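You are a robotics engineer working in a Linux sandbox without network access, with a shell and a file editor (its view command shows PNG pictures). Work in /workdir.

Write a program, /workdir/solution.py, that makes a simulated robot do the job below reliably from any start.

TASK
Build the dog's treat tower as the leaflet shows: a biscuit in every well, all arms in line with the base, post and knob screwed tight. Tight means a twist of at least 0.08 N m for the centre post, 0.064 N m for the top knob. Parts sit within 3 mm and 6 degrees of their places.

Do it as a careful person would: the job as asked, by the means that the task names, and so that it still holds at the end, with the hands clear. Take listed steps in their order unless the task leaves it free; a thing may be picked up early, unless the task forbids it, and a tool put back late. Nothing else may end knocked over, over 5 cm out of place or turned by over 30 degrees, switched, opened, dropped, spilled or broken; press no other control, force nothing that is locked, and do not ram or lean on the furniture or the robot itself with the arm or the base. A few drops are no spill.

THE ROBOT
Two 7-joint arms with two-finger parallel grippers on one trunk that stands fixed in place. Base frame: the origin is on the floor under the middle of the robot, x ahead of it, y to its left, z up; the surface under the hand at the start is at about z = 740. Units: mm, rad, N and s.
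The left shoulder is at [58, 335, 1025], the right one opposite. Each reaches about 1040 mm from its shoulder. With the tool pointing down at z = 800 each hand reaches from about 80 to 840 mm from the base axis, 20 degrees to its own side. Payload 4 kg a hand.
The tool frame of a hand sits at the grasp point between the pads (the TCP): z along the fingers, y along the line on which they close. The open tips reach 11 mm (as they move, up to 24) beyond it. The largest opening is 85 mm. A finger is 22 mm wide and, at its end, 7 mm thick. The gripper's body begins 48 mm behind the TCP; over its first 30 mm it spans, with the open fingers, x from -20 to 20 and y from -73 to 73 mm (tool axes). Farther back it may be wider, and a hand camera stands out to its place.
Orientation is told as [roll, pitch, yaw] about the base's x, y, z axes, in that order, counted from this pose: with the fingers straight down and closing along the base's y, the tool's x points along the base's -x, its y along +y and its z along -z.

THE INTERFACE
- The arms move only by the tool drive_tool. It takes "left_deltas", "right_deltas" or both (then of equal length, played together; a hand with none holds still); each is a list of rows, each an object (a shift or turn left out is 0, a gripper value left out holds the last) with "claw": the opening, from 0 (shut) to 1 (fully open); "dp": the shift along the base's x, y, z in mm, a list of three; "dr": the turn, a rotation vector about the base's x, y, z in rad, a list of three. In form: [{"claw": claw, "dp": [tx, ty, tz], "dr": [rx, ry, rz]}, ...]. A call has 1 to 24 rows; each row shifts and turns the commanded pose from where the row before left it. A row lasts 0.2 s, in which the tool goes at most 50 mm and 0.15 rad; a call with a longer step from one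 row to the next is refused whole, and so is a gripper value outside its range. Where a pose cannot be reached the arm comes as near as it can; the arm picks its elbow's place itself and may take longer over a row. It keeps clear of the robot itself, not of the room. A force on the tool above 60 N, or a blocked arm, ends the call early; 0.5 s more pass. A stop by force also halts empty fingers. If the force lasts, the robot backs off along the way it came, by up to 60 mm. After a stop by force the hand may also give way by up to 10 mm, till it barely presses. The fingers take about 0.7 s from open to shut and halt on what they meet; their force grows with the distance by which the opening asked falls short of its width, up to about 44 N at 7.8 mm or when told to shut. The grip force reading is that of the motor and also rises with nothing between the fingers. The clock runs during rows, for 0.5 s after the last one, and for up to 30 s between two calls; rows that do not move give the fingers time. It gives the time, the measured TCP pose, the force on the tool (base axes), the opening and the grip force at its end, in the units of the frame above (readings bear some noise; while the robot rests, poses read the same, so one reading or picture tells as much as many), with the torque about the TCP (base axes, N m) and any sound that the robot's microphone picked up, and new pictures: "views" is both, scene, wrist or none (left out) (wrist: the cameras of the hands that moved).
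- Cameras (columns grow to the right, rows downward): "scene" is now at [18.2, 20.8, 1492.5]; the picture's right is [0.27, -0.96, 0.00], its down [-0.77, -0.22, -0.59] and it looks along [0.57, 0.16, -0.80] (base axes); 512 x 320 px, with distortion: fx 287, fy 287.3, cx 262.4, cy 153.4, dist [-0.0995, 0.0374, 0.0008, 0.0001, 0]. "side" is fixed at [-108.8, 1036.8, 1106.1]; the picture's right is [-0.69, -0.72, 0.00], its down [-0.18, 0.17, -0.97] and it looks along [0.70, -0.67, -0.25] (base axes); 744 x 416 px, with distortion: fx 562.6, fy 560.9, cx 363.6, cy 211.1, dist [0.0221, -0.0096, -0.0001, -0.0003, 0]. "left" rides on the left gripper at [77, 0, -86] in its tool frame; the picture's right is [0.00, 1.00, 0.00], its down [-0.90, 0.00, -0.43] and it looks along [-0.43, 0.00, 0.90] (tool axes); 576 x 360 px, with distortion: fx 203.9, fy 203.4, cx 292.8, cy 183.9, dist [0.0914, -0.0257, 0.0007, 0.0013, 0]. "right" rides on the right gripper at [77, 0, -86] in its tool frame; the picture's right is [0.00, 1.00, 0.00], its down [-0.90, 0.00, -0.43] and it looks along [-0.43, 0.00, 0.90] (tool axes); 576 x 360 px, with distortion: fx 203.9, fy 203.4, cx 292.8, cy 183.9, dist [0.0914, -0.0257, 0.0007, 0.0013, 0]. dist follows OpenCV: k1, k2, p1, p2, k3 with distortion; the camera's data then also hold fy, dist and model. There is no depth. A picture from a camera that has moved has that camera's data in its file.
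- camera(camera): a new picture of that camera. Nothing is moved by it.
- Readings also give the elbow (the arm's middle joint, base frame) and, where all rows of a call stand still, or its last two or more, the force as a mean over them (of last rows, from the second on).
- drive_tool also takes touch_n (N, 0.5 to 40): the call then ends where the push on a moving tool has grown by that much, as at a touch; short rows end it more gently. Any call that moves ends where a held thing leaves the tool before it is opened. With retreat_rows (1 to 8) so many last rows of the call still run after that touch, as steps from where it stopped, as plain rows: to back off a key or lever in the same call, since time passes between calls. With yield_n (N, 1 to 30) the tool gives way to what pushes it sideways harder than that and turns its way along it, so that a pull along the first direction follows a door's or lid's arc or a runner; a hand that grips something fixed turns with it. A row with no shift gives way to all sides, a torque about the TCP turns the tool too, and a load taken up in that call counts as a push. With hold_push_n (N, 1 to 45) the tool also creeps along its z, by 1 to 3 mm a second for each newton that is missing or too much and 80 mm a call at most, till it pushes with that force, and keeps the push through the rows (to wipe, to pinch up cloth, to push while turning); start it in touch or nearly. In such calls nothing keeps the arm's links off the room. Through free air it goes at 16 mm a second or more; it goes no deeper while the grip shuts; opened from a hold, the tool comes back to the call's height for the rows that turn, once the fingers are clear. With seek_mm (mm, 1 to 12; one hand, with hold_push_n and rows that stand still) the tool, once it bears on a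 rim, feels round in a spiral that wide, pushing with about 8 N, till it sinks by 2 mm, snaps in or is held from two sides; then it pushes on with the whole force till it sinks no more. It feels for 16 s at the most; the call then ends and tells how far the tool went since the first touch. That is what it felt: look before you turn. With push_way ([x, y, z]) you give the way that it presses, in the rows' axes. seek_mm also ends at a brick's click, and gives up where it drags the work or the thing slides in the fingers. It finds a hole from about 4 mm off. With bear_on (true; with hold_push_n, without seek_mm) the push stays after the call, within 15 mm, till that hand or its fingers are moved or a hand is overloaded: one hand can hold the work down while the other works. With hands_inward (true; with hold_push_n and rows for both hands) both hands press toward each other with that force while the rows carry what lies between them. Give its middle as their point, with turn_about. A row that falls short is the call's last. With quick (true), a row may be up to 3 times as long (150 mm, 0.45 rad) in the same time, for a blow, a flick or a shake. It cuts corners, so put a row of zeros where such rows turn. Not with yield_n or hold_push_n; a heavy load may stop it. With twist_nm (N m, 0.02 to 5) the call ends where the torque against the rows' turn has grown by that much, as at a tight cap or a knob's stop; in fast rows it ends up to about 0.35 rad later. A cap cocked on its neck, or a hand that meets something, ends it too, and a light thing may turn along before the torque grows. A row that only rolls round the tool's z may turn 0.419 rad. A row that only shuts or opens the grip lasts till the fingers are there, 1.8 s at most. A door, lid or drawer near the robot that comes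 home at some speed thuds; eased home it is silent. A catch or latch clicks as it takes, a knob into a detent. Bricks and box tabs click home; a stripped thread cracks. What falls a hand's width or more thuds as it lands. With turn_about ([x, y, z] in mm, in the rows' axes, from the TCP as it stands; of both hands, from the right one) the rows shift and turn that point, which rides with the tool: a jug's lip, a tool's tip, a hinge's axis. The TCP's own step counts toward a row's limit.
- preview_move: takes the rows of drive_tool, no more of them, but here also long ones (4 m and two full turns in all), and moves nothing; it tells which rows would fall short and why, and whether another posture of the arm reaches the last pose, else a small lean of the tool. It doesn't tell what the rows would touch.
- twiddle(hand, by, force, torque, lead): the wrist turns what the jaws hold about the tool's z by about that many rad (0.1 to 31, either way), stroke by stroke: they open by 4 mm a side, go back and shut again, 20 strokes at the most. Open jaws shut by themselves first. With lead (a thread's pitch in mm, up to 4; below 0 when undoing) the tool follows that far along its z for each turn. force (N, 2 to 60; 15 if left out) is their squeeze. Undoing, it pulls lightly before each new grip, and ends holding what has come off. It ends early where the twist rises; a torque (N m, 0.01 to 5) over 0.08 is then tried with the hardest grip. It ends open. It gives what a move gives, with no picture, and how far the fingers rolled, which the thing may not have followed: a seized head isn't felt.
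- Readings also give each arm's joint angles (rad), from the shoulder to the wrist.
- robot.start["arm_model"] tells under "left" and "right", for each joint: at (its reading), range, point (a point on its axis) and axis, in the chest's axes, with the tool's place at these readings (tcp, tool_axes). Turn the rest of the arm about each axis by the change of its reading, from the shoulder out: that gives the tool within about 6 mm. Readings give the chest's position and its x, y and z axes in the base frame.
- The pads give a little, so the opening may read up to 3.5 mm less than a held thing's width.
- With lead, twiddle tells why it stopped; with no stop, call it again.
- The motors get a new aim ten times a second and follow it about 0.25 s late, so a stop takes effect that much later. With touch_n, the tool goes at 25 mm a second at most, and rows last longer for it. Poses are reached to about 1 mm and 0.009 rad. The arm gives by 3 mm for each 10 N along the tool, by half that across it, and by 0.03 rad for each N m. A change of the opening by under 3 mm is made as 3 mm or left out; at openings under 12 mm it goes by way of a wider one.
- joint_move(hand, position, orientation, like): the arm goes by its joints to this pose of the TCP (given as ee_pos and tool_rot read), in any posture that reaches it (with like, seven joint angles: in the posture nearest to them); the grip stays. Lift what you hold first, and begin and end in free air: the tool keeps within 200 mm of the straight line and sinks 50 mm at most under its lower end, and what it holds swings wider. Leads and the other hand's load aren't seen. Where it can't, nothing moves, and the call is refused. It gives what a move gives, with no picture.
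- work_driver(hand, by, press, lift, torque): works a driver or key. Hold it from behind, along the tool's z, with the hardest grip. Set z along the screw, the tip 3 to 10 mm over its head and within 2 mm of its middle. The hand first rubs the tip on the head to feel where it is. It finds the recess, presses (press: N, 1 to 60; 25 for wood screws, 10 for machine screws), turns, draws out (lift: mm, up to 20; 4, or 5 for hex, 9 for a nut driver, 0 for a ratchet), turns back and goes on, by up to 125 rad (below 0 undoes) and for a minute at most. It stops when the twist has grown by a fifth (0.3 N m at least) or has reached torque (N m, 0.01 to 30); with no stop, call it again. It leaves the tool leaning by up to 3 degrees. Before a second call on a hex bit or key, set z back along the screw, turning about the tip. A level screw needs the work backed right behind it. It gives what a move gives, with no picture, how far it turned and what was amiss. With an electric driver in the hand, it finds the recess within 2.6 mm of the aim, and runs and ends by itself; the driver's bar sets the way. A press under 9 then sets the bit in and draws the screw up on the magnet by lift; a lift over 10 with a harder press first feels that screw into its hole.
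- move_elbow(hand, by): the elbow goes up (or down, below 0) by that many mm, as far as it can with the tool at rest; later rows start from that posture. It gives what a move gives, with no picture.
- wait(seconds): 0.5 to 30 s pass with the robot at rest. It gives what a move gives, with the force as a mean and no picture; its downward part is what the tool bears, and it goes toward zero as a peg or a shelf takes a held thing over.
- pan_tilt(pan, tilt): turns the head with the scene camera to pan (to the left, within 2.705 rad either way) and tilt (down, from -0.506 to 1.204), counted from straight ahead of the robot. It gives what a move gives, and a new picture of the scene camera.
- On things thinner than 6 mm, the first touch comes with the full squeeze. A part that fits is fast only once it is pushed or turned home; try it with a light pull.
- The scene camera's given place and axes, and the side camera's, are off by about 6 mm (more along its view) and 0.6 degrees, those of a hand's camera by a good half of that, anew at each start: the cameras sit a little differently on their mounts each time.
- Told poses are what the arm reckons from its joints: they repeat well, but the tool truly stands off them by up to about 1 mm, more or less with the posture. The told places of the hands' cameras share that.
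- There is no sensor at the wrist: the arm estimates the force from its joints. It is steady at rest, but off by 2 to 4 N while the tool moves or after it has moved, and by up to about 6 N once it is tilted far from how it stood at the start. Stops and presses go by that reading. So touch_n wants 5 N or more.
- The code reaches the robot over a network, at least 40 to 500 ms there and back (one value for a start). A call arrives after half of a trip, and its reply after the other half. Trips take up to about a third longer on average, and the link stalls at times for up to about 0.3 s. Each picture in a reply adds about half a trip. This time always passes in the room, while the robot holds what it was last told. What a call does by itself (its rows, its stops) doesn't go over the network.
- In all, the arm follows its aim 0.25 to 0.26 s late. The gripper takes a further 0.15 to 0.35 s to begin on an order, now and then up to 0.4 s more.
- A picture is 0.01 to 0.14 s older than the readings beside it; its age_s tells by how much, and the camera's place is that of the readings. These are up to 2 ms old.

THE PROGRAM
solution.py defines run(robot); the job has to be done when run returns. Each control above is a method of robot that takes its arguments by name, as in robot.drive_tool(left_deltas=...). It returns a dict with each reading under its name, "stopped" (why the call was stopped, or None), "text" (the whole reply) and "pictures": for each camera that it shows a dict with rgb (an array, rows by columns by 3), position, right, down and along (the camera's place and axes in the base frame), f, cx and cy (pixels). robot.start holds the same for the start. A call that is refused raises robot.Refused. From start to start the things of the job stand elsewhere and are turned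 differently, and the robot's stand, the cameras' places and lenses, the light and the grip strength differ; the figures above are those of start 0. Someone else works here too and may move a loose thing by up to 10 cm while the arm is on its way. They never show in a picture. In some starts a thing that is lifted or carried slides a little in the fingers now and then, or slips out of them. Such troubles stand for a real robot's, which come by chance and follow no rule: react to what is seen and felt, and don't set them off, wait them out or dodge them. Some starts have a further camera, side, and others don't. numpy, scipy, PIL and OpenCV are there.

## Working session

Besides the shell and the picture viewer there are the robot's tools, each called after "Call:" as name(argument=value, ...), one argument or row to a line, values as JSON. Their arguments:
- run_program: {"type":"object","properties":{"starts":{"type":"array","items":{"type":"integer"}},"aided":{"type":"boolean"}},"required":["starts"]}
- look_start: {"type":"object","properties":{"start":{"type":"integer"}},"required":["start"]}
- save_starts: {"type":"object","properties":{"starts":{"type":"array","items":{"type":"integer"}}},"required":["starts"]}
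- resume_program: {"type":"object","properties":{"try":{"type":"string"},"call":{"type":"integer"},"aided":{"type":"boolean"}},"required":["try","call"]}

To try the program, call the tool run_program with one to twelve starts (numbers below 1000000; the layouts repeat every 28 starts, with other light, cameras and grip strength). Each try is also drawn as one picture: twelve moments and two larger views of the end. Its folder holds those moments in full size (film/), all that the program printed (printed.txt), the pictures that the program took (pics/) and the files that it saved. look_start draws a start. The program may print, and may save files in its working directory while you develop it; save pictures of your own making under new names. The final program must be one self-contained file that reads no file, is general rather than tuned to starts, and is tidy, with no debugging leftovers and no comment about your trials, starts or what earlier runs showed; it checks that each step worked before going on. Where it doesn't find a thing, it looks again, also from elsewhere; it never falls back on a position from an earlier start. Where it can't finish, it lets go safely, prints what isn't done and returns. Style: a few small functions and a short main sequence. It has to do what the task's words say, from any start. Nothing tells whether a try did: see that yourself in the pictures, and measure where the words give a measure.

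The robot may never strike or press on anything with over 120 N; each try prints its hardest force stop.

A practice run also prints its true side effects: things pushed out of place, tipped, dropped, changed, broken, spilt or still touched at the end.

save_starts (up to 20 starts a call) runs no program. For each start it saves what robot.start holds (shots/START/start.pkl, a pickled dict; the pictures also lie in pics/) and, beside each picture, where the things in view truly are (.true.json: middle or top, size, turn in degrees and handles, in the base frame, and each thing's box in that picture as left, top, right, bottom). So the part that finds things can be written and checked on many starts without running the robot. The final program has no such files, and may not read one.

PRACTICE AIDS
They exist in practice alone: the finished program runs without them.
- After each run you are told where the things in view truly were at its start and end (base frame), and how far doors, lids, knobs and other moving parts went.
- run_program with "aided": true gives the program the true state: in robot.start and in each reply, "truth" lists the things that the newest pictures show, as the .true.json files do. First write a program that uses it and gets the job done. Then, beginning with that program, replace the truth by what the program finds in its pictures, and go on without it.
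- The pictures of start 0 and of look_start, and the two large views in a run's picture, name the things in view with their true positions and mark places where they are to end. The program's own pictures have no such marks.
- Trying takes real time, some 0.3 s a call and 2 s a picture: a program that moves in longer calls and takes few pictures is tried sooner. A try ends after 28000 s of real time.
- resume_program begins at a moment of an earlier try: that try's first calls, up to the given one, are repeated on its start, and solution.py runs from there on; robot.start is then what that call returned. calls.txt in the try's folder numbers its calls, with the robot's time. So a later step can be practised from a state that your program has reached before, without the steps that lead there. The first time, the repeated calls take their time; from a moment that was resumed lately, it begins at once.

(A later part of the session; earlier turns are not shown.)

Call:
run_program(
  starts=[12,14,18,40,46,29,30,31,32,33,34,35],
  aided=true,
)

```text
start 12: the program ran to its end; ended at 887 s after 567 calls; force stops 0; side effects: none; picture: runs/024_start12/film.png
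truly, at the start (base frame, mm): puzzle base middle [542.0, 0.0, 755.0], turned 142.0 degrees; blue tier middle [770.0, 421.0, 750.0], turned -159.0 degrees; round biscuit middle [475.0, -233.0, 750.0], turned -80.0 degrees; round biscuit middle [485.0, -288.0, 750.0], turned -63.0 degrees; round biscuit middle [495.0, -343.0, 750.0], turned -46.0 degrees; yellow tier middle [500.0, 336.0, 750.0], turned -7.0 degrees; round biscuit middle [514.0, -226.0, 750.0], turned -40.0 degrees; round biscuit middle [524.0, -281.0, 750.0], turned -23.0 degrees; round biscuit middle [534.0, -336.0, 750.0], turned -6.0 degrees; red tier middle [775.0, 200.0, 750.0], turned -83.0 degrees; round biscuit middle [554.0, -218.0, 750.0], turned 0.0 degrees; round biscuit middle [564.0, -273.0, 750.0], turned 17.0 degrees; round biscuit middle [574.0, -329.0, 750.0], turned 34.0 degrees; green cover middle [749.0, -253.0, 746.0], turned 104.0 degrees; spacer ring middle [896.0, -293.0, 745.0], turned 69.0 degrees; centre post middle [668.0, -455.0, 795.0], turned -90.0 degrees
truly, at the end (base frame, mm): puzzle base middle [541.0, 5.0, 755.0], turned 133.0 degrees; blue tier middle [542.0, 7.0, 780.0], turned 133.0 degrees; round biscuit middle [538.0, 83.0, 782.0], turned -21.0 degrees; round biscuit middle [619.0, -1.0, 802.0], turned -72.0 degrees; round biscuit middle [619.0, -2.0, 822.0], turned -61.0 degrees; yellow tier middle [570.0, 13.0, 800.0], turned -107.0 degrees; round biscuit middle [619.0, 0.0, 782.0], turned -73.0 degrees; round biscuit middle [507.0, -27.0, 802.0], turned 11.0 degrees; round biscuit middle [507.0, -27.0, 822.0], turned 28.0 degrees; red tier middle [570.0, 13.0, 820.0], turned -106.0 degrees; round biscuit middle [508.0, -27.0, 782.0], turned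 42.0 degrees; round biscuit middle [539.0, 83.0, 802.0], turned 125.0 degrees; round biscuit middle [539.0, 83.0, 822.0], turned 138.0 degrees; green cover middle [542.0, 6.0, 836.0], turned 134.0 degrees; spacer ring middle [554.0, 17.0, 847.0], turned 102.0 degrees; centre post middle [554.0, 18.0, 813.0], turned -55.0 degrees
The tower is built.

start 14: the program ran to its end; ended at 876 s after 581 calls; force stops 0; side effects: none; picture: runs/024_start14/film.png
truly, at the start (base frame, mm): puzzle base middle [618.0, 118.0, 755.0], turned -138.0 degrees; blue tier middle [741.0, 592.0, 750.0], turned -54.0 degrees; round biscuit middle [565.0, -81.0, 750.0], turned -88.0 degrees; round biscuit middle [567.0, -137.0, 750.0], turned -71.0 degrees; round biscuit middle [569.0, -193.0, 750.0], turned -54.0 degrees; yellow tier middle [626.0, 373.0, 750.0], turned -86.0 degrees; round biscuit middle [605.0, -79.0, 750.0], turned -48.0 degrees; round biscuit middle [607.0, -135.0, 750.0], turned -31.0 degrees; round biscuit middle [609.0, -191.0, 750.0], turned -14.0 degrees; red tier middle [858.0, 308.0, 750.0], turned 98.0 degrees; round biscuit middle [645.0, -78.0, 750.0], turned -8.0 degrees; round biscuit middle [647.0, -134.0, 750.0], turned 9.0 degrees; round biscuit middle [649.0, -190.0, 750.0], turned 26.0 degrees; green cover middle [815.0, -117.0, 746.0], turned 176.0 degrees; spacer ring middle [657.0, -296.0, 745.0], turned 101.0 degrees; centre post middle [752.0, -308.0, 795.0], turned -92.0 degrees
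truly, at the end (base frame, mm): puzzle base middle [617.0, 119.0, 755.0], turned -144.0 degrees; blue tier middle [613.0, 149.0, 780.0], turned -23.0 degrees; round biscuit middle [646.0, 81.0, 782.0], turned -168.0 degrees; round biscuit middle [646.0, 82.0, 802.0], turned -146.0 degrees; round biscuit middle [647.0, 81.0, 822.0], turned -154.0 degrees; yellow tier middle [617.0, 120.0, 800.0], turned -143.0 degrees; round biscuit middle [632.0, 195.0, 782.0], turned 9.0 degrees; round biscuit middle [632.0, 195.0, 802.0], turned 13.0 degrees; round biscuit middle [632.0, 194.0, 822.0], turned 53.0 degrees; red tier middle [590.0, 131.0, 820.0], turned 96.0 degrees; round biscuit middle [541.0, 126.0, 782.0], turned -36.0 degrees; round biscuit middle [542.0, 127.0, 802.0], turned -27.0 degrees; round biscuit middle [542.0, 126.0, 822.0], turned 18.0 degrees; green cover middle [616.0, 120.0, 836.0], turned -144.0 degrees; spacer ring middle [606.0, 133.0, 847.0], turned 136.0 degrees; centre post middle [606.0, 133.0, 813.0], turned -56.0 degrees
The tower is built.

start 18: the program ran to its end; ended at 819 s after 579 calls; force stops 0; side effects: none; picture: runs/024_start18/film.png
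truly, at the start (base frame, mm): puzzle base middle [668.0, 22.0, 755.0], turned -94.0 degrees; blue tier middle [680.0, 497.0, 750.0], turned -27.0 degrees; round biscuit middle [544.0, -159.0, 750.0], turned -94.0 degrees; round biscuit middle [540.0, -215.0, 750.0], turned -77.0 degrees; round biscuit middle [536.0, -271.0, 750.0], turned -60.0 degrees; yellow tier middle [542.0, 264.0, 750.0], turned 159.0 degrees; round biscuit middle [584.0, -162.0, 750.0], turned -54.0 degrees; round biscuit middle [579.0, -218.0, 750.0], turned -37.0 degrees; round biscuit middle [575.0, -274.0, 750.0], turned -20.0 degrees; red tier middle [782.0, 269.0, 750.0], turned -23.0 degrees; round biscuit middle [623.0, -165.0, 750.0], turned -14.0 degrees; round biscuit middle [619.0, -221.0, 750.0], turned 3.0 degrees; round biscuit middle [615.0, -277.0, 750.0], turned 20.0 degrees; green cover middle [806.0, -193.0, 746.0], turned -99.0 degrees; spacer ring middle [680.0, -419.0, 745.0], turned -145.0 degrees; centre post middle [810.0, -358.0, 795.0], turned -99.0 degrees
truly, at the end (base frame, mm): puzzle base middle [609.0, 20.0, 755.0], turned -100.0 degrees; blue tier middle [607.0, 20.0, 780.0], turned -101.0 degrees; round biscuit middle [549.0, -27.0, 782.0], turned -65.0 degrees; round biscuit middle [549.0, -27.0, 802.0], turned -28.0 degrees; round biscuit middle [656.0, 12.0, 822.0], turned -54.0 degrees; yellow tier middle [581.0, 10.0, 800.0], turned 140.0 degrees; round biscuit middle [568.0, 86.0, 782.0], turned 36.0 degrees; round biscuit middle [569.0, 85.0, 802.0], turned 80.0 degrees; round biscuit middle [657.0, 12.0, 802.0], turned -45.0 degrees; red tier middle [607.0, 20.0, 820.0], turned -100.0 degrees; round biscuit middle [656.0, 10.0, 782.0],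 turned -29.0 degrees; round biscuit middle [549.0, -27.0, 822.0], turned 39.0 degrees; round biscuit middle [568.0, 86.0, 822.0], turned 121.0 degrees; green cover middle [607.0, 21.0, 836.0], turned -100.0 degrees; spacer ring middle [591.0, 23.0, 847.0], turned -105.0 degrees; centre post middle [591.0, 23.0, 813.0], turned -71.0 degrees
The tower is built.

start 40: the program ran to its end; ended at 885 s after 560 calls; force stops 0; side effects: none; picture: runs/024_start40/film.png
truly, at the start (base frame, mm): puzzle base middle [542.0, 0.0, 755.0], turned 142.0 degrees; blue tier middle [770.0, 421.0, 750.0], turned -159.0 degrees; round biscuit middle [475.0, -233.0, 750.0], turned -80.0 degrees; round biscuit middle [485.0, -288.0, 750.0], turned -63.0 degrees; round biscuit middle [495.0, -343.0, 750.0], turned -46.0 degrees; yellow tier middle [500.0, 336.0, 750.0], turned -7.0 degrees; round biscuit middle [514.0, -226.0, 750.0], turned -40.0 degrees; round biscuit middle [524.0, -281.0, 750.0], turned -23.0 degrees; round biscuit middle [534.0, -336.0, 750.0], turned -6.0 degrees; red tier middle [775.0, 200.0, 750.0], turned -83.0 degrees; round biscuit middle [554.0, -218.0, 750.0], turned 0.0 degrees; round biscuit middle [564.0, -273.0, 750.0], turned 17.0 degrees; round biscuit middle [574.0, -329.0, 750.0], turned 34.0 degrees; green cover middle [749.0, -253.0, 746.0], turned 104.0 degrees; spacer ring middle [896.0, -293.0, 745.0], turned 69.0 degrees; centre post middle [668.0, -455.0, 795.0], turned -90.0 degrees
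truly, at the end (base frame, mm): puzzle base middle [540.0, 3.0, 755.0], turned 130.0 degrees; blue tier middle [541.0, 4.0, 780.0], turned 131.0 degrees; round biscuit middle [617.0, -6.0, 782.0], turned -114.0 degrees; round biscuit middle [618.0, -7.0, 802.0], turned -74.0 degrees; round biscuit middle [617.0, -7.0, 822.0], turned -63.0 degrees; yellow tier middle [569.0, 10.0, 800.0], turned -109.0 degrees; round biscuit middle [504.0, -29.0, 782.0], turned -15.0 degrees; round biscuit middle [505.0, -28.0, 802.0], turned 25.0 degrees; round biscuit middle [506.0, -28.0, 822.0], turned 26.0 degrees; red tier middle [569.0, 10.0, 820.0], turned -108.0 degrees; round biscuit middle [540.0, 82.0, 782.0], turned 90.0 degrees; round biscuit middle [541.0, 80.0, 802.0], turned 123.0 degrees; round biscuit middle [540.0, 81.0, 822.0], turned 136.0 degrees; green cover middle [541.0, 4.0, 836.0], turned 132.0 degrees; spacer ring middle [554.0, 15.0, 847.0], turned 97.0 degrees; centre post middle [553.0, 15.0, 813.0], turned -56.0 degrees
The tower is built.

start 46: the program ran to its end; ended at 874 s after 610 calls; force stops 0; side effects: none; picture: runs/024_start46/film.png
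truly, at the start (base frame, mm): puzzle base middle [668.0, 22.0, 755.0], turned -94.0 degrees; blue tier middle [680.0, 497.0, 750.0], turned -27.0 degrees; round biscuit middle [544.0, -159.0, 750.0], turned -94.0 degrees; round biscuit middle [540.0, -215.0, 750.0], turned -77.0 degrees; round biscuit middle [536.0, -271.0, 750.0], turned -60.0 degrees; yellow tier middle [542.0, 264.0, 750.0], turned 159.0 degrees; round biscuit middle [584.0, -162.0, 750.0], turned -54.0 degrees; round biscuit middle [579.0, -218.0, 750.0], turned -37.0 degrees; round biscuit middle [575.0, -274.0, 750.0], turned -20.0 degrees; red tier middle [782.0, 269.0, 750.0], turned -23.0 degrees; round biscuit middle [623.0, -165.0, 750.0], turned -14.0 degrees; round biscuit middle [619.0, -221.0, 750.0], turned 3.0 degrees; round biscuit middle [615.0, -277.0, 750.0], turned 20.0 degrees; green cover middle [806.0, -193.0, 746.0], turned -99.0 degrees; spacer ring middle [680.0, -419.0, 745.0], turned -145.0 degrees; centre post middle [810.0, -358.0, 795.0], turned -99.0 degrees
truly, at the end (base frame, mm): puzzle base middle [612.0, 20.0, 755.0], turned -99.0 degrees; blue tier middle [610.0, 20.0, 780.0], turned -98.0 degrees; round biscuit middle [570.0, 86.0, 782.0], turned -3.0 degrees; round biscuit middle [570.0, 85.0, 802.0], turned 20.0 degrees; round biscuit middle [569.0, 85.0, 822.0], turned 66.0 degrees; yellow tier middle [584.0, 10.0, 800.0], turned 142.0 degrees; round biscuit middle [660.0, 14.0, 782.0], turned -82.0 degrees; round biscuit middle [661.0, 15.0, 802.0], turned -13.0 degrees; round biscuit middle [659.0, 13.0, 822.0], turned -21.0 degrees; red tier middle [610.0, 20.0, 820.0], turned -98.0 degrees; round biscuit middle [553.0, -29.0, 782.0], turned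 33.0 degrees; round biscuit middle [554.0, -28.0, 802.0], turned 5.0 degrees; round biscuit middle [552.0, -27.0, 822.0], turned 55.0 degrees; green cover middle [610.0, 20.0, 836.0], turned -98.0 degrees; spacer ring middle [594.0, 22.0, 847.0], turned -109.0 degrees; centre post middle [594.0, 22.0, 813.0], turned -70.0 degrees
putting on the biscuit: the biscuit is not where it was
The tower is built.

start 29: the program ran to its end; ended at 927 s after 597 calls; force stops 0; side effects: none; picture: runs/024_start29/film.png
truly, at the start (base frame, mm): puzzle base middle [716.0, -42.0, 755.0], turned -87.0 degrees; blue tier middle [730.0, 468.0, 750.0], turned -146.0 degrees; round biscuit middle [574.0, -215.0, 750.0], turned -99.0 degrees; round biscuit middle [565.0, -271.0, 750.0], turned -82.0 degrees; round biscuit middle [556.0, -326.0, 750.0], turned -65.0 degrees; yellow tier middle [564.0, 210.0, 750.0], turned 94.0 degrees; round biscuit middle [613.0, -222.0, 750.0], turned -59.0 degrees; round biscuit middle [604.0, -277.0, 750.0], turned -42.0 degrees; round biscuit middle [595.0, -332.0, 750.0], turned -25.0 degrees; red tier middle [761.0, 219.0, 750.0], turned 173.0 degrees; round biscuit middle [653.0, -228.0, 750.0], turned -19.0 degrees; round biscuit middle [644.0, -283.0, 750.0], turned -2.0 degrees; round biscuit middle [635.0, -339.0, 750.0], turned 15.0 degrees; green cover middle [792.0, -261.0, 746.0], turned -95.0 degrees; spacer ring middle [695.0, -464.0, 745.0], turned -146.0 degrees; centre post middle [782.0, -421.0, 795.0], turned -98.0 degrees
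truly, at the end (base frame, mm): puzzle base middle [618.0, -7.0, 755.0], turned -96.0 degrees; blue tier middle [590.0, -18.0, 780.0], turned 144.0 degrees; round biscuit middle [666.0, -12.0, 782.0], turned -107.0 degrees; round biscuit middle [666.0, -13.0, 802.0], turned -85.0 degrees; round biscuit middle [666.0, -12.0, 822.0], turned -71.0 degrees; yellow tier middle [593.0, 9.0, 800.0], turned 24.0 degrees; round biscuit middle [562.0, -58.0, 782.0], turned -41.0 degrees; round biscuit middle [572.0, 56.0, 802.0], turned 81.0 degrees; round biscuit middle [572.0, 55.0, 822.0], turned 104.0 degrees; red tier middle [590.0, -19.0, 820.0], turned 144.0 degrees; round biscuit middle [572.0, 56.0, 782.0], turned 97.0 degrees; round biscuit middle [562.0, -59.0, 802.0], turned 43.0 degrees; round biscuit middle [562.0, -59.0, 822.0], turned 60.0 degrees; green cover middle [617.0, -6.0, 836.0], turned -95.0 degrees; spacer ring middle [600.0, -5.0, 847.0], turned -110.0 degrees; centre post middle [600.0, -5.0, 813.0], turned -74.0 degrees
putting on the blue tier: the blue tier has left the fingers
The tower is built.

start 30: the program ran to its end; ended at 1183 s after 660 calls; force stops 0; side effects: none; picture: runs/024_start30/film.png
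truly, at the start (base frame, mm): puzzle base middle [705.0, 16.0, 755.0], turned -84.0 degrees; blue tier middle [656.0, 470.0, 750.0], turned 94.0 degrees; round biscuit middle [552.0, -203.0, 750.0], turned -107.0 degrees; round biscuit middle [535.0, -257.0, 750.0], turned -90.0 degrees; round biscuit middle [519.0, -310.0, 750.0], turned -73.0 degrees; yellow tier middle [568.0, 239.0, 750.0], turned -91.0 degrees; round biscuit middle [590.0, -215.0, 750.0], turned -67.0 degrees; round biscuit middle [574.0, -268.0, 750.0], turned -50.0 degrees; round biscuit middle [557.0, -322.0, 750.0], turned -33.0 degrees; red tier middle [792.0, 258.0, 750.0], turned -24.0 degrees; round biscuit middle [628.0, -227.0, 750.0], turned -27.0 degrees; round biscuit middle [612.0, -280.0, 750.0], turned -10.0 degrees; round biscuit middle [596.0, -334.0, 750.0], turned 7.0 degrees; green cover middle [795.0, -194.0, 746.0], turned -89.0 degrees; spacer ring middle [827.0, -373.0, 745.0], turned -46.0 degrees; centre post middle [744.0, -366.0, 795.0], turned -85.0 degrees
truly, at the end (base frame, mm): puzzle base middle [600.0, 0.0, 755.0], turned -93.0 degrees; blue tier middle [575.0, 16.0, 780.0], turned 28.0 degrees; round biscuit middle [648.0, 0.0, 782.0], turned -113.0 degrees; round biscuit middle [550.0, 60.0, 802.0], turned 54.0 degrees; round biscuit middle [550.0, 60.0, 822.0], turned 38.0 degrees; yellow tier middle [598.0, 1.0, 800.0], turned -92.0 degrees; round biscuit middle [552.0, 60.0, 782.0], turned 48.0 degrees; round biscuit middle [548.0, -54.0, 802.0], turned -81.0 degrees; round biscuit middle [649.0, -1.0, 822.0], turned -35.0 degrees; red tier middle [598.0, 1.0, 820.0], turned -92.0 degrees; round biscuit middle [547.0, -54.0, 782.0], turned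 30.0 degrees; round biscuit middle [649.0, -1.0, 802.0], turned -8.0 degrees; round biscuit middle [547.0, -53.0, 822.0], turned 70.0 degrees; green cover middle [598.0, 1.0, 836.0], turned -92.0 degrees; spacer ring middle [582.0, 2.0, 847.0], turned -9.0 degrees; centre post middle [582.0, 1.0, 813.0], turned -53.0 degrees
setting up the base: the pictures of the base do not agree
putting on the blue tier: the blue tier has left the fingers
putting on the green cover: the green cover has left the fingers
The tower is built.

start 31: the program ran to its end; ended at 983 s after 578 calls; force stops 0; side effects: none; picture: runs/024_start31/film.png
truly, at the start (base frame, mm): puzzle base middle [672.0, -25.0, 755.0], turned -92.0 degrees; blue tier middle [599.0, 450.0, 750.0], turned 61.0 degrees; round biscuit middle [525.0, -225.0, 750.0], turned -87.0 degrees; round biscuit middle [528.0, -281.0, 750.0], turned -70.0 degrees; round biscuit middle [531.0, -336.0, 750.0], turned -53.0 degrees; yellow tier middle [567.0, 211.0, 750.0], turned -86.0 degrees; round biscuit middle [565.0, -222.0, 750.0], turned -47.0 degrees; round biscuit middle [568.0, -278.0, 750.0], turned -30.0 degrees; round biscuit middle [571.0, -334.0, 750.0], turned -13.0 degrees; red tier middle [780.0, 217.0, 750.0], turned -23.0 degrees; round biscuit middle [605.0, -220.0, 750.0], turned -7.0 degrees; round biscuit middle [608.0, -276.0, 750.0], turned 10.0 degrees; round biscuit middle [611.0, -332.0, 750.0], turned 27.0 degrees; green cover middle [799.0, -227.0, 746.0], turned -179.0 degrees; spacer ring middle [569.0, -544.0, 745.0], turned -117.0 degrees; centre post middle [799.0, -385.0, 795.0], turned -55.0 degrees
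truly, at the end (base frame, mm): puzzle base middle [613.0, -31.0, 755.0], turned -99.0 degrees; blue tier middle [590.0, -12.0, 780.0], turned 21.0 degrees; round biscuit middle [554.0, -79.0, 802.0], turned -130.0 degrees; round biscuit middle [571.0, 34.0, 802.0], turned 32.0 degrees; round biscuit middle [662.0, -38.0, 822.0], turned -87.0 degrees; yellow tier middle [612.0, -30.0, 800.0], turned -98.0 degrees; round biscuit middle [571.0, 35.0, 782.0], turned 62.0 degrees; round biscuit middle [661.0, -38.0, 802.0], turned -42.0 degrees; round biscuit middle [555.0, -79.0, 822.0], turned 49.0 degrees; red tier middle [612.0, -30.0, 820.0], turned -98.0 degrees; round biscuit middle [662.0, -38.0, 782.0], turned -19.0 degrees; round biscuit middle [554.0, -79.0, 782.0], turned 56.0 degrees; round biscuit middle [570.0, 34.0, 822.0], turned 123.0 degrees; green cover middle [612.0, -30.0, 836.0], turned -97.0 degrees; spacer ring middle [595.0, -28.0, 847.0], turned -70.0 degrees; centre post middle [595.0, -28.0, 813.0], turned -30.0 degrees
The tower is built.

start 32: the program ran to its end; ended at 1030 s after 612 calls; force stops 0; side effects: none; picture: runs/024_start32/film.png
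truly, at the start (base frame, mm): puzzle base middle [643.0, 93.0, 755.0], turned -89.0 degrees; blue tier middle [677.0, 585.0, 750.0], turned -36.0 degrees; round biscuit middle [565.0, -93.0, 750.0], turned -113.0 degrees; round biscuit middle [544.0, -144.0, 750.0], turned -96.0 degrees; round biscuit middle [522.0, -196.0, 750.0], turned -79.0 degrees; yellow tier middle [566.0, 308.0, 750.0], turned -89.0 degrees; round biscuit middle [602.0, -108.0, 750.0], turned -73.0 degrees; round biscuit middle [580.0, -160.0, 750.0], turned -56.0 degrees; round biscuit middle [559.0, -211.0, 750.0], turned -39.0 degrees; red tier middle [785.0, 333.0, 750.0], turned -61.0 degrees; round biscuit middle [639.0, -124.0, 750.0], turned -33.0 degrees; round biscuit middle [617.0, -176.0, 750.0], turned -16.0 degrees; round biscuit middle [595.0, -227.0, 750.0], turned 1.0 degrees; green cover middle [798.0, -185.0, 746.0], turned 74.0 degrees; spacer ring middle [681.0, -472.0, 745.0], turned 164.0 degrees; centre post middle [770.0, -350.0, 795.0], turned -115.0 degrees
truly, at the end (base frame, mm): puzzle base middle [571.0, 95.0, 755.0], turned -88.0 degrees; blue tier middle [569.0, 95.0, 780.0], turned -88.0 degrees; round biscuit middle [620.0, 98.0, 782.0], turned -114.0 degrees; round biscuit middle [620.0, 98.0, 802.0], turned -93.0 degrees; round biscuit middle [523.0, 37.0, 802.0], turned 12.0 degrees; yellow tier middle [570.0, 95.0, 800.0], turned -87.0 degrees; round biscuit middle [517.0, 151.0, 782.0], turned 65.0 degrees; round biscuit middle [517.0, 150.0, 802.0], turned 84.0 degrees; round biscuit middle [516.0, 151.0, 822.0], turned 83.0 degrees; red tier middle [569.0, 95.0, 820.0], turned -87.0 degrees; round biscuit middle [522.0, 36.0, 782.0], turned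 6.0 degrees; round biscuit middle [619.0, 97.0, 822.0], turned -31.0 degrees; round biscuit middle [523.0, 35.0, 822.0], turned 51.0 degrees; green cover middle [545.0, 79.0, 836.0], turned 153.0 degrees; spacer ring middle [552.0, 94.0, 847.0], turned -147.0 degrees; centre post middle [553.0, 94.0, 813.0], turned -88.0 degrees
setting up the base: the pictures of the base do not agree
The tower is built.

start 33: the program ran to its end; ended at 838 s after 582 calls; force stops 0; side effects: none; picture: runs/024_start33/film.png
truly, at the start (base frame, mm): puzzle base middle [545.0, 14.0, 755.0], turned 177.0 degrees; blue tier middle [567.0, 468.0, 750.0], turned -8.0 degrees; round biscuit middle [495.0, -149.0, 750.0], turned -94.0 degrees; round biscuit middle [491.0, -205.0, 750.0], turned -77.0 degrees; round biscuit middle [487.0, -260.0, 750.0], turned -60.0 degrees; yellow tier middle [527.0, 214.0, 750.0], turned -95.0 degrees; round biscuit middle [535.0, -151.0, 750.0], turned -54.0 degrees; round biscuit middle [531.0, -207.0, 750.0], turned -37.0 degrees; round biscuit middle [527.0, -263.0, 750.0], turned -20.0 degrees; red tier middle [739.0, 223.0, 750.0], turned 78.0 degrees; round biscuit middle [575.0, -154.0, 750.0], turned -14.0 degrees; round biscuit middle [571.0, -210.0, 750.0], turned 3.0 degrees; round biscuit middle [567.0, -266.0, 750.0], turned 20.0 degrees; green cover middle [743.0, -212.0, 746.0], turned -109.0 degrees; spacer ring middle [579.0, -444.0, 745.0], turned 148.0 degrees; centre post middle [709.0, -391.0, 795.0], turned -122.0 degrees
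truly, at the end (base frame, mm): puzzle base middle [543.0, 15.0, 755.0], turned 169.0 degrees; blue tier middle [562.0, 38.0, 780.0], turned -71.0 degrees; round biscuit middle [497.0, 76.0, 782.0], turned -165.0 degrees; round biscuit middle [608.0, 56.0, 822.0], turned -75.0 degrees; round biscuit middle [536.0, -31.0, 802.0], turned 33.0 degrees; yellow tier middle [544.0, 17.0, 800.0], turned 170.0 degrees; round biscuit middle [610.0, 56.0, 782.0], turned -20.0 degrees; round biscuit middle [610.0, 56.0, 802.0], turned -13.0 degrees; round biscuit middle [497.0, 75.0, 802.0], turned -73.0 degrees; red tier middle [534.0, 43.0, 820.0], turned 50.0 degrees; round biscuit middle [535.0, -31.0, 782.0], turned 58.0 degrees; round biscuit middle [496.0, 75.0, 822.0], turned -52.0 degrees; round biscuit middle [536.0, -31.0, 822.0], turned 59.0 degrees; green cover middle [562.0, 38.0, 836.0], turned -70.0 degrees; spacer ring middle [547.0, 33.0, 847.0], turned -166.0 degrees; centre post middle [546.0, 33.0, 813.0], turned -89.0 degrees
putting on the biscuit: the fingers met something above the biscuit
The tower is built.

start 34: the program ran to its end; ended at 994 s after 589 calls; force stops 0; side effects: none; picture: runs/024_start34/film.png
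truly, at the start (base frame, mm): puzzle base middle [658.0, 23.0, 755.0], turned -92.0 degrees; blue tier middle [680.0, 502.0, 750.0], turned 22.0 degrees; round biscuit middle [471.0, -158.0, 750.0], turned -96.0 degrees; round biscuit middle [464.0, -214.0, 750.0], turned -79.0 degrees; round biscuit middle [458.0, -269.0, 750.0], turned -62.0 degrees; yellow tier middle [531.0, 256.0, 750.0], turned -88.0 degrees; round biscuit middle [510.0, -162.0, 750.0], turned -56.0 degrees; round biscuit middle [504.0, -218.0, 750.0], turned -39.0 degrees; round biscuit middle [498.0, -274.0, 750.0], turned -22.0 degrees; red tier middle [730.0, 276.0, 750.0], turned -18.0 degrees; round biscuit middle [550.0, -167.0, 750.0], turned -16.0 degrees; round biscuit middle [544.0, -223.0, 750.0], turned 1.0 degrees; round biscuit middle [538.0, -278.0, 750.0], turned 18.0 degrees; green cover middle [741.0, -191.0, 746.0], turned 4.0 degrees; spacer ring middle [476.0, -370.0, 745.0], turned -179.0 degrees; centre post middle [675.0, -346.0, 795.0], turned -75.0 degrees
truly, at the end (base frame, mm): puzzle base middle [599.0, 19.0, 755.0], turned -97.0 degrees; blue tier middle [598.0, 19.0, 780.0], turned -97.0 degrees; round biscuit middle [542.0, -31.0, 782.0], turned -77.0 degrees; round biscuit middle [542.0, -31.0, 802.0], turned -46.0 degrees; round biscuit middle [543.0, -32.0, 822.0], turned 27.0 degrees; yellow tier middle [598.0, 19.0, 800.0], turned -97.0 degrees; round biscuit middle [554.0, 82.0, 782.0], turned 52.0 degrees; round biscuit middle [555.0, 83.0, 802.0], turned 71.0 degrees; round biscuit middle [554.0, 80.0, 822.0], turned 80.0 degrees; red tier middle [597.0, 19.0, 820.0], turned -96.0 degrees; round biscuit middle [649.0, 13.0, 782.0], turned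 -40.0 degrees; round biscuit middle [648.0, 13.0, 802.0], turned -18.0 degrees; round biscuit middle [647.0, 12.0, 822.0], turned 16.0 degrees; green cover middle [574.0, 36.0, 836.0], turned 24.0 degrees; spacer ring middle [580.0, 21.0, 847.0], turned -65.0 degrees; centre post middle [581.0, 21.0, 813.0], turned -47.0 degrees
putting on the spacer ring: the spacer ring is not where it was
The tower is built.

start 35: the program ran to its end; ended at 1108 s after 592 calls; force stops 0; side effects: none; picture: runs/024_start35/film.png
truly, at the start (base frame, mm): puzzle base middle [681.0, 31.0, 755.0], turned -88.0 degrees; blue tier middle [764.0, 516.0, 750.0], turned -129.0 degrees; round biscuit middle [526.0, -140.0, 750.0], turned -89.0 degrees; round biscuit middle [526.0, -196.0, 750.0], turned -72.0 degrees; round biscuit middle [527.0, -252.0, 750.0], turned -55.0 degrees; yellow tier middle [569.0, 252.0, 750.0], turned -93.0 degrees; round biscuit middle [566.0, -139.0, 750.0], turned -49.0 degrees; round biscuit middle [566.0, -195.0, 750.0], turned -32.0 degrees; round biscuit middle [567.0, -251.0, 750.0], turned -15.0 degrees; red tier middle [767.0, 263.0, 750.0], turned 86.0 degrees; round biscuit middle [606.0, -139.0, 750.0], turned -9.0 degrees; round biscuit middle [606.0, -195.0, 750.0], turned 8.0 degrees; round biscuit middle [607.0, -251.0, 750.0], turned 25.0 degrees; green cover middle [771.0, -185.0, 746.0], turned -80.0 degrees; spacer ring middle [548.0, -343.0, 745.0], turned -77.0 degrees; centre post middle [805.0, -351.0, 795.0], turned -100.0 degrees
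truly, at the end (base frame, mm): puzzle base middle [603.0, 21.0, 755.0], turned -108.0 degrees; blue tier middle [574.0, 16.0, 780.0], turned 132.0 degrees; round biscuit middle [649.0, 7.0, 782.0], turned -119.0 degrees; round biscuit middle [649.0, 6.0, 802.0], turned -106.0 degrees; round biscuit middle [538.0, -16.0, 822.0], turned -23.0 degrees; yellow tier middle [601.0, 22.0, 800.0], turned -108.0 degrees; round biscuit middle [571.0, 93.0, 782.0], turned 31.0 degrees; round biscuit middle [538.0, -16.0, 802.0], turned -7.0 degrees; round biscuit middle [651.0, 7.0, 822.0], turned -51.0 degrees; red tier middle [583.0, 43.0, 820.0], turned 12.0 degrees; round biscuit middle [536.0, -17.0, 782.0], turned -14.0 degrees; round biscuit middle [571.0, 93.0, 802.0], turned 85.0 degrees; round biscuit middle [571.0, 94.0, 822.0], turned 108.0 degrees; green cover middle [602.0, 22.0, 836.0], turned -108.0 degrees; spacer ring middle [586.0, 27.0, 847.0], turned -21.0 degrees; centre post middle [586.0, 27.0, 813.0], turned -73.0 degrees
The tower is built.
```

```bash
cd /workdir; python3 dev/rep.py 024 | cut -c1-160 | grep -v ODD; grep -h -B2 -A12 LOST runs/024*/log.txt | grep -E 'LOST|grasp|hover|propped|straighten' | cut -c1-120
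```

```text
024_start12 bisc [1.6, 1.9, 1.8, 2.4, 1.2, 1.2, 2.2, 1.1, 1.1] yaw [0.0, 0.0, 1.0, 1.0]
   rubs [0, 0, 0, 0, 0] sights 5 feels 2 short ['0.32 0.047', '0.36 0.027']
024_start14 bisc [1.5, 2.3, 2.3, 1.8, 1.8, 1.1, 0.6, 1.6, 1.5] yaw [1.0, 1.0, 0.0, 0.0]
   rubs [0, 1, 0, 0, 0] sights 5 feels 3 short ['0.19 0.032', '0.44 0.033']
024_start18 bisc [0.6, 0.6, 0.4, 1.1, 0.4, 1.0, 1.6, 0.6, 1.1] yaw [-1.0, 0.0, 0.0, 0.0]
   rubs [0, 0, 5, 0, 0] sights 5 feels 2 short ['0.23 0.054', '0.33 0.035']
024_start29 bisc [0.3, 1.1, 0.3, 0.9, 1.4, 1.2, 1.4, 0.9, 0.9] yaw [0.0, 0.0, 0.0, 1.0]
   rubs [0, 0, 0, 2, 0] sights 5 feels 2 short ['0.12 0.042', '0.37 0.087']
    [139 244] stop stopped in row 3 (left hand): the held thing left the tool; the commanded pose is now the  [675.3 479.7 919.9] [ 0.8 -0.3 -3.1] 32.0
    [139 244] LOST [675. 480. 920.] stopped in row 3 (left hand): the held thing left the tool; the commanded pose is now the measured one 
    [139 244] TROUBLE the blue tier has left the fingers
024_start30 bisc [2.5, 2.1, 2.1, 0.2, 2.0, 1.8, 1.0, 1.8, 1.7] yaw [1.0, 1.0, 1.0, 1.0]
   rubs [0, 0, 0, 0, 0] sights 5 feels 2 short ['0.17 0.001', '0.42 0.054']
    [17 38] TROUBLE the pictures of the base do not agree
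    [169 327] stop stopped in row 3 (left hand): the held thing left the tool; the commanded pose is now the  [629.4 469.6 920.1] [-0.9 -1.2 -1.9] 0.0
    [169 327] LOST [629. 470. 920.] stopped in row 3 (left hand): the held thing left the tool; the commanded pose is now the measured one 
    [169 327] TROUBLE the blue tier has left the fingers
    [498 868] SOUND ['heard: thud']
    [498 870] stop stopped in row 3 (right hand): the held thing left the tool; the commanded pose is now the [ 756.9 -233.6 921.7] [-0.2 -0.2 2. ] 43.3
    [498 870] LOST [ 757. -234. 922.] stopped in row 3 (right hand): the held thing left the tool; the commanded pose is now the measured one  allow a turn abou
    [498 870] TROUBLE the green cover has left the fingers
024_start31 bisc [0.6, 0.7, 1.8, 1.5, 0.8, 1.5, 1.8, 0.6, 1.5] yaw [0.0, 1.0, 1.0, 2.0]
   rubs [0, 0, 0, 2, 0] sights 5 feels 2 short ['-0.01 0.078', '0.38 0.061']
024_start32 bisc [1.8, 1.8, 1.5, 1.3, 1.0, 2.2, 0.1, 0.5, 1.3] yaw [0.0, 1.0, 1.0, 1.0]
   rubs [0, 0, 0, 0, 0] sights 5 feels 2 short ['0.07 0.054', '0.5 0.06']
    [18 37] TROUBLE the pictures of the base do not agree
024_start33 bisc [0.6, 1.8, 2.6, 2.2, 2.2, 1.3, 1.7, 1.2, 2.6] yaw [0.0, 1.0, 1.0, 1.0]
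   rubs [0, 0, 0, 0, 0] sights 5 feels 2 short ['0.18 0.026', '0.48 0.047']
    [356 500] TROUBLE the fingers met something above the biscuit
024_start34 bisc [0.9, 0.9, 1.7, 1.3, 1.2, 2.2, 2.4, 1.4, 1.1] yaw [0.0, 0.0, 1.0, 1.0]
   rubs [0, 0, 4, 0, 0] sights 5 feels 2 short ['0.31 0.041', '0.48 0.029']
    [467 755] TROUBLE the spacer ring is not where it was
024_start35 bisc [0.7, 0.5, 1.8, 2.1, 1.8, 2.4, 1.0, 2.1, 2.9] yaw [0.0, 0.0, 0.0, 0.0]
   rubs [0, 0, 0, 3, 0] sights 5 feels 2 short ['0.07 0.061', '0.5 0.05']
024_start40 bisc [2.4, 2.7, 1.8, 1.8, 2.2, 3.2, 2.9, 1.0, 2.3] yaw [1.0, 1.0, 2.0, 2.0]
   rubs [0, 0, 0, 2, 0] sights 5 feels 2 short ['0.26 0.051', '0.34 0.086']
024_start46 bisc [2.0, 1.1, 1.8, 2.0, 3.4, 1.0, 0.4, 1.7, 2.0] yaw [1.0, 1.0, 1.0, 1.0]
   rubs [0, 0, 0, 6, 0] sights 5 feels 2 short ['0.23 0.026', '0.43 0.064']
    [316 457] TROUBLE the biscuit is not where it was
[139 244] LOST [675. 480. 920.] stopped in row 3 (left hand): the held thing left the tool; the commanded pose is now th
[143 250] straighten base 0.98 191 0.0 T[-0.3, 0.5, 0.0] 0.3 0
[151 260] grasp blue tier [711. 483. 740.] [-4.43 3.15 0.35]
[155 264] hover blue tier 0.97 [-0.1 0.2 0. ] T[0.4, 0.4, 0.0] -0.3 0 0.39
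[169 327] LOST [629. 470. 920.] stopped in row 3 (left hand): the held thing left the tool; the commanded pose is now th
[173 333] straighten base 0.98 191 0.0 T[0.2, 0.9, 0.0] 0.4 0
[181 346] grasp blue tier [637. 447. 740.] [-4.44 3.19 0.35]
[185 351] hover blue tier 0.97 [-0.1 -0.9 0. ] T[0.4, -0.7, 0.0] -0.3 0 -0.15
[498 870] LOST [ 757. -234. 922.] stopped in row 3 (right hand): the held thing left the tool; the commanded pose is now
[502 877] straighten red tier 0.99 40 0.02 T[0.2, 0.5, 0.0] -0.0 0
```

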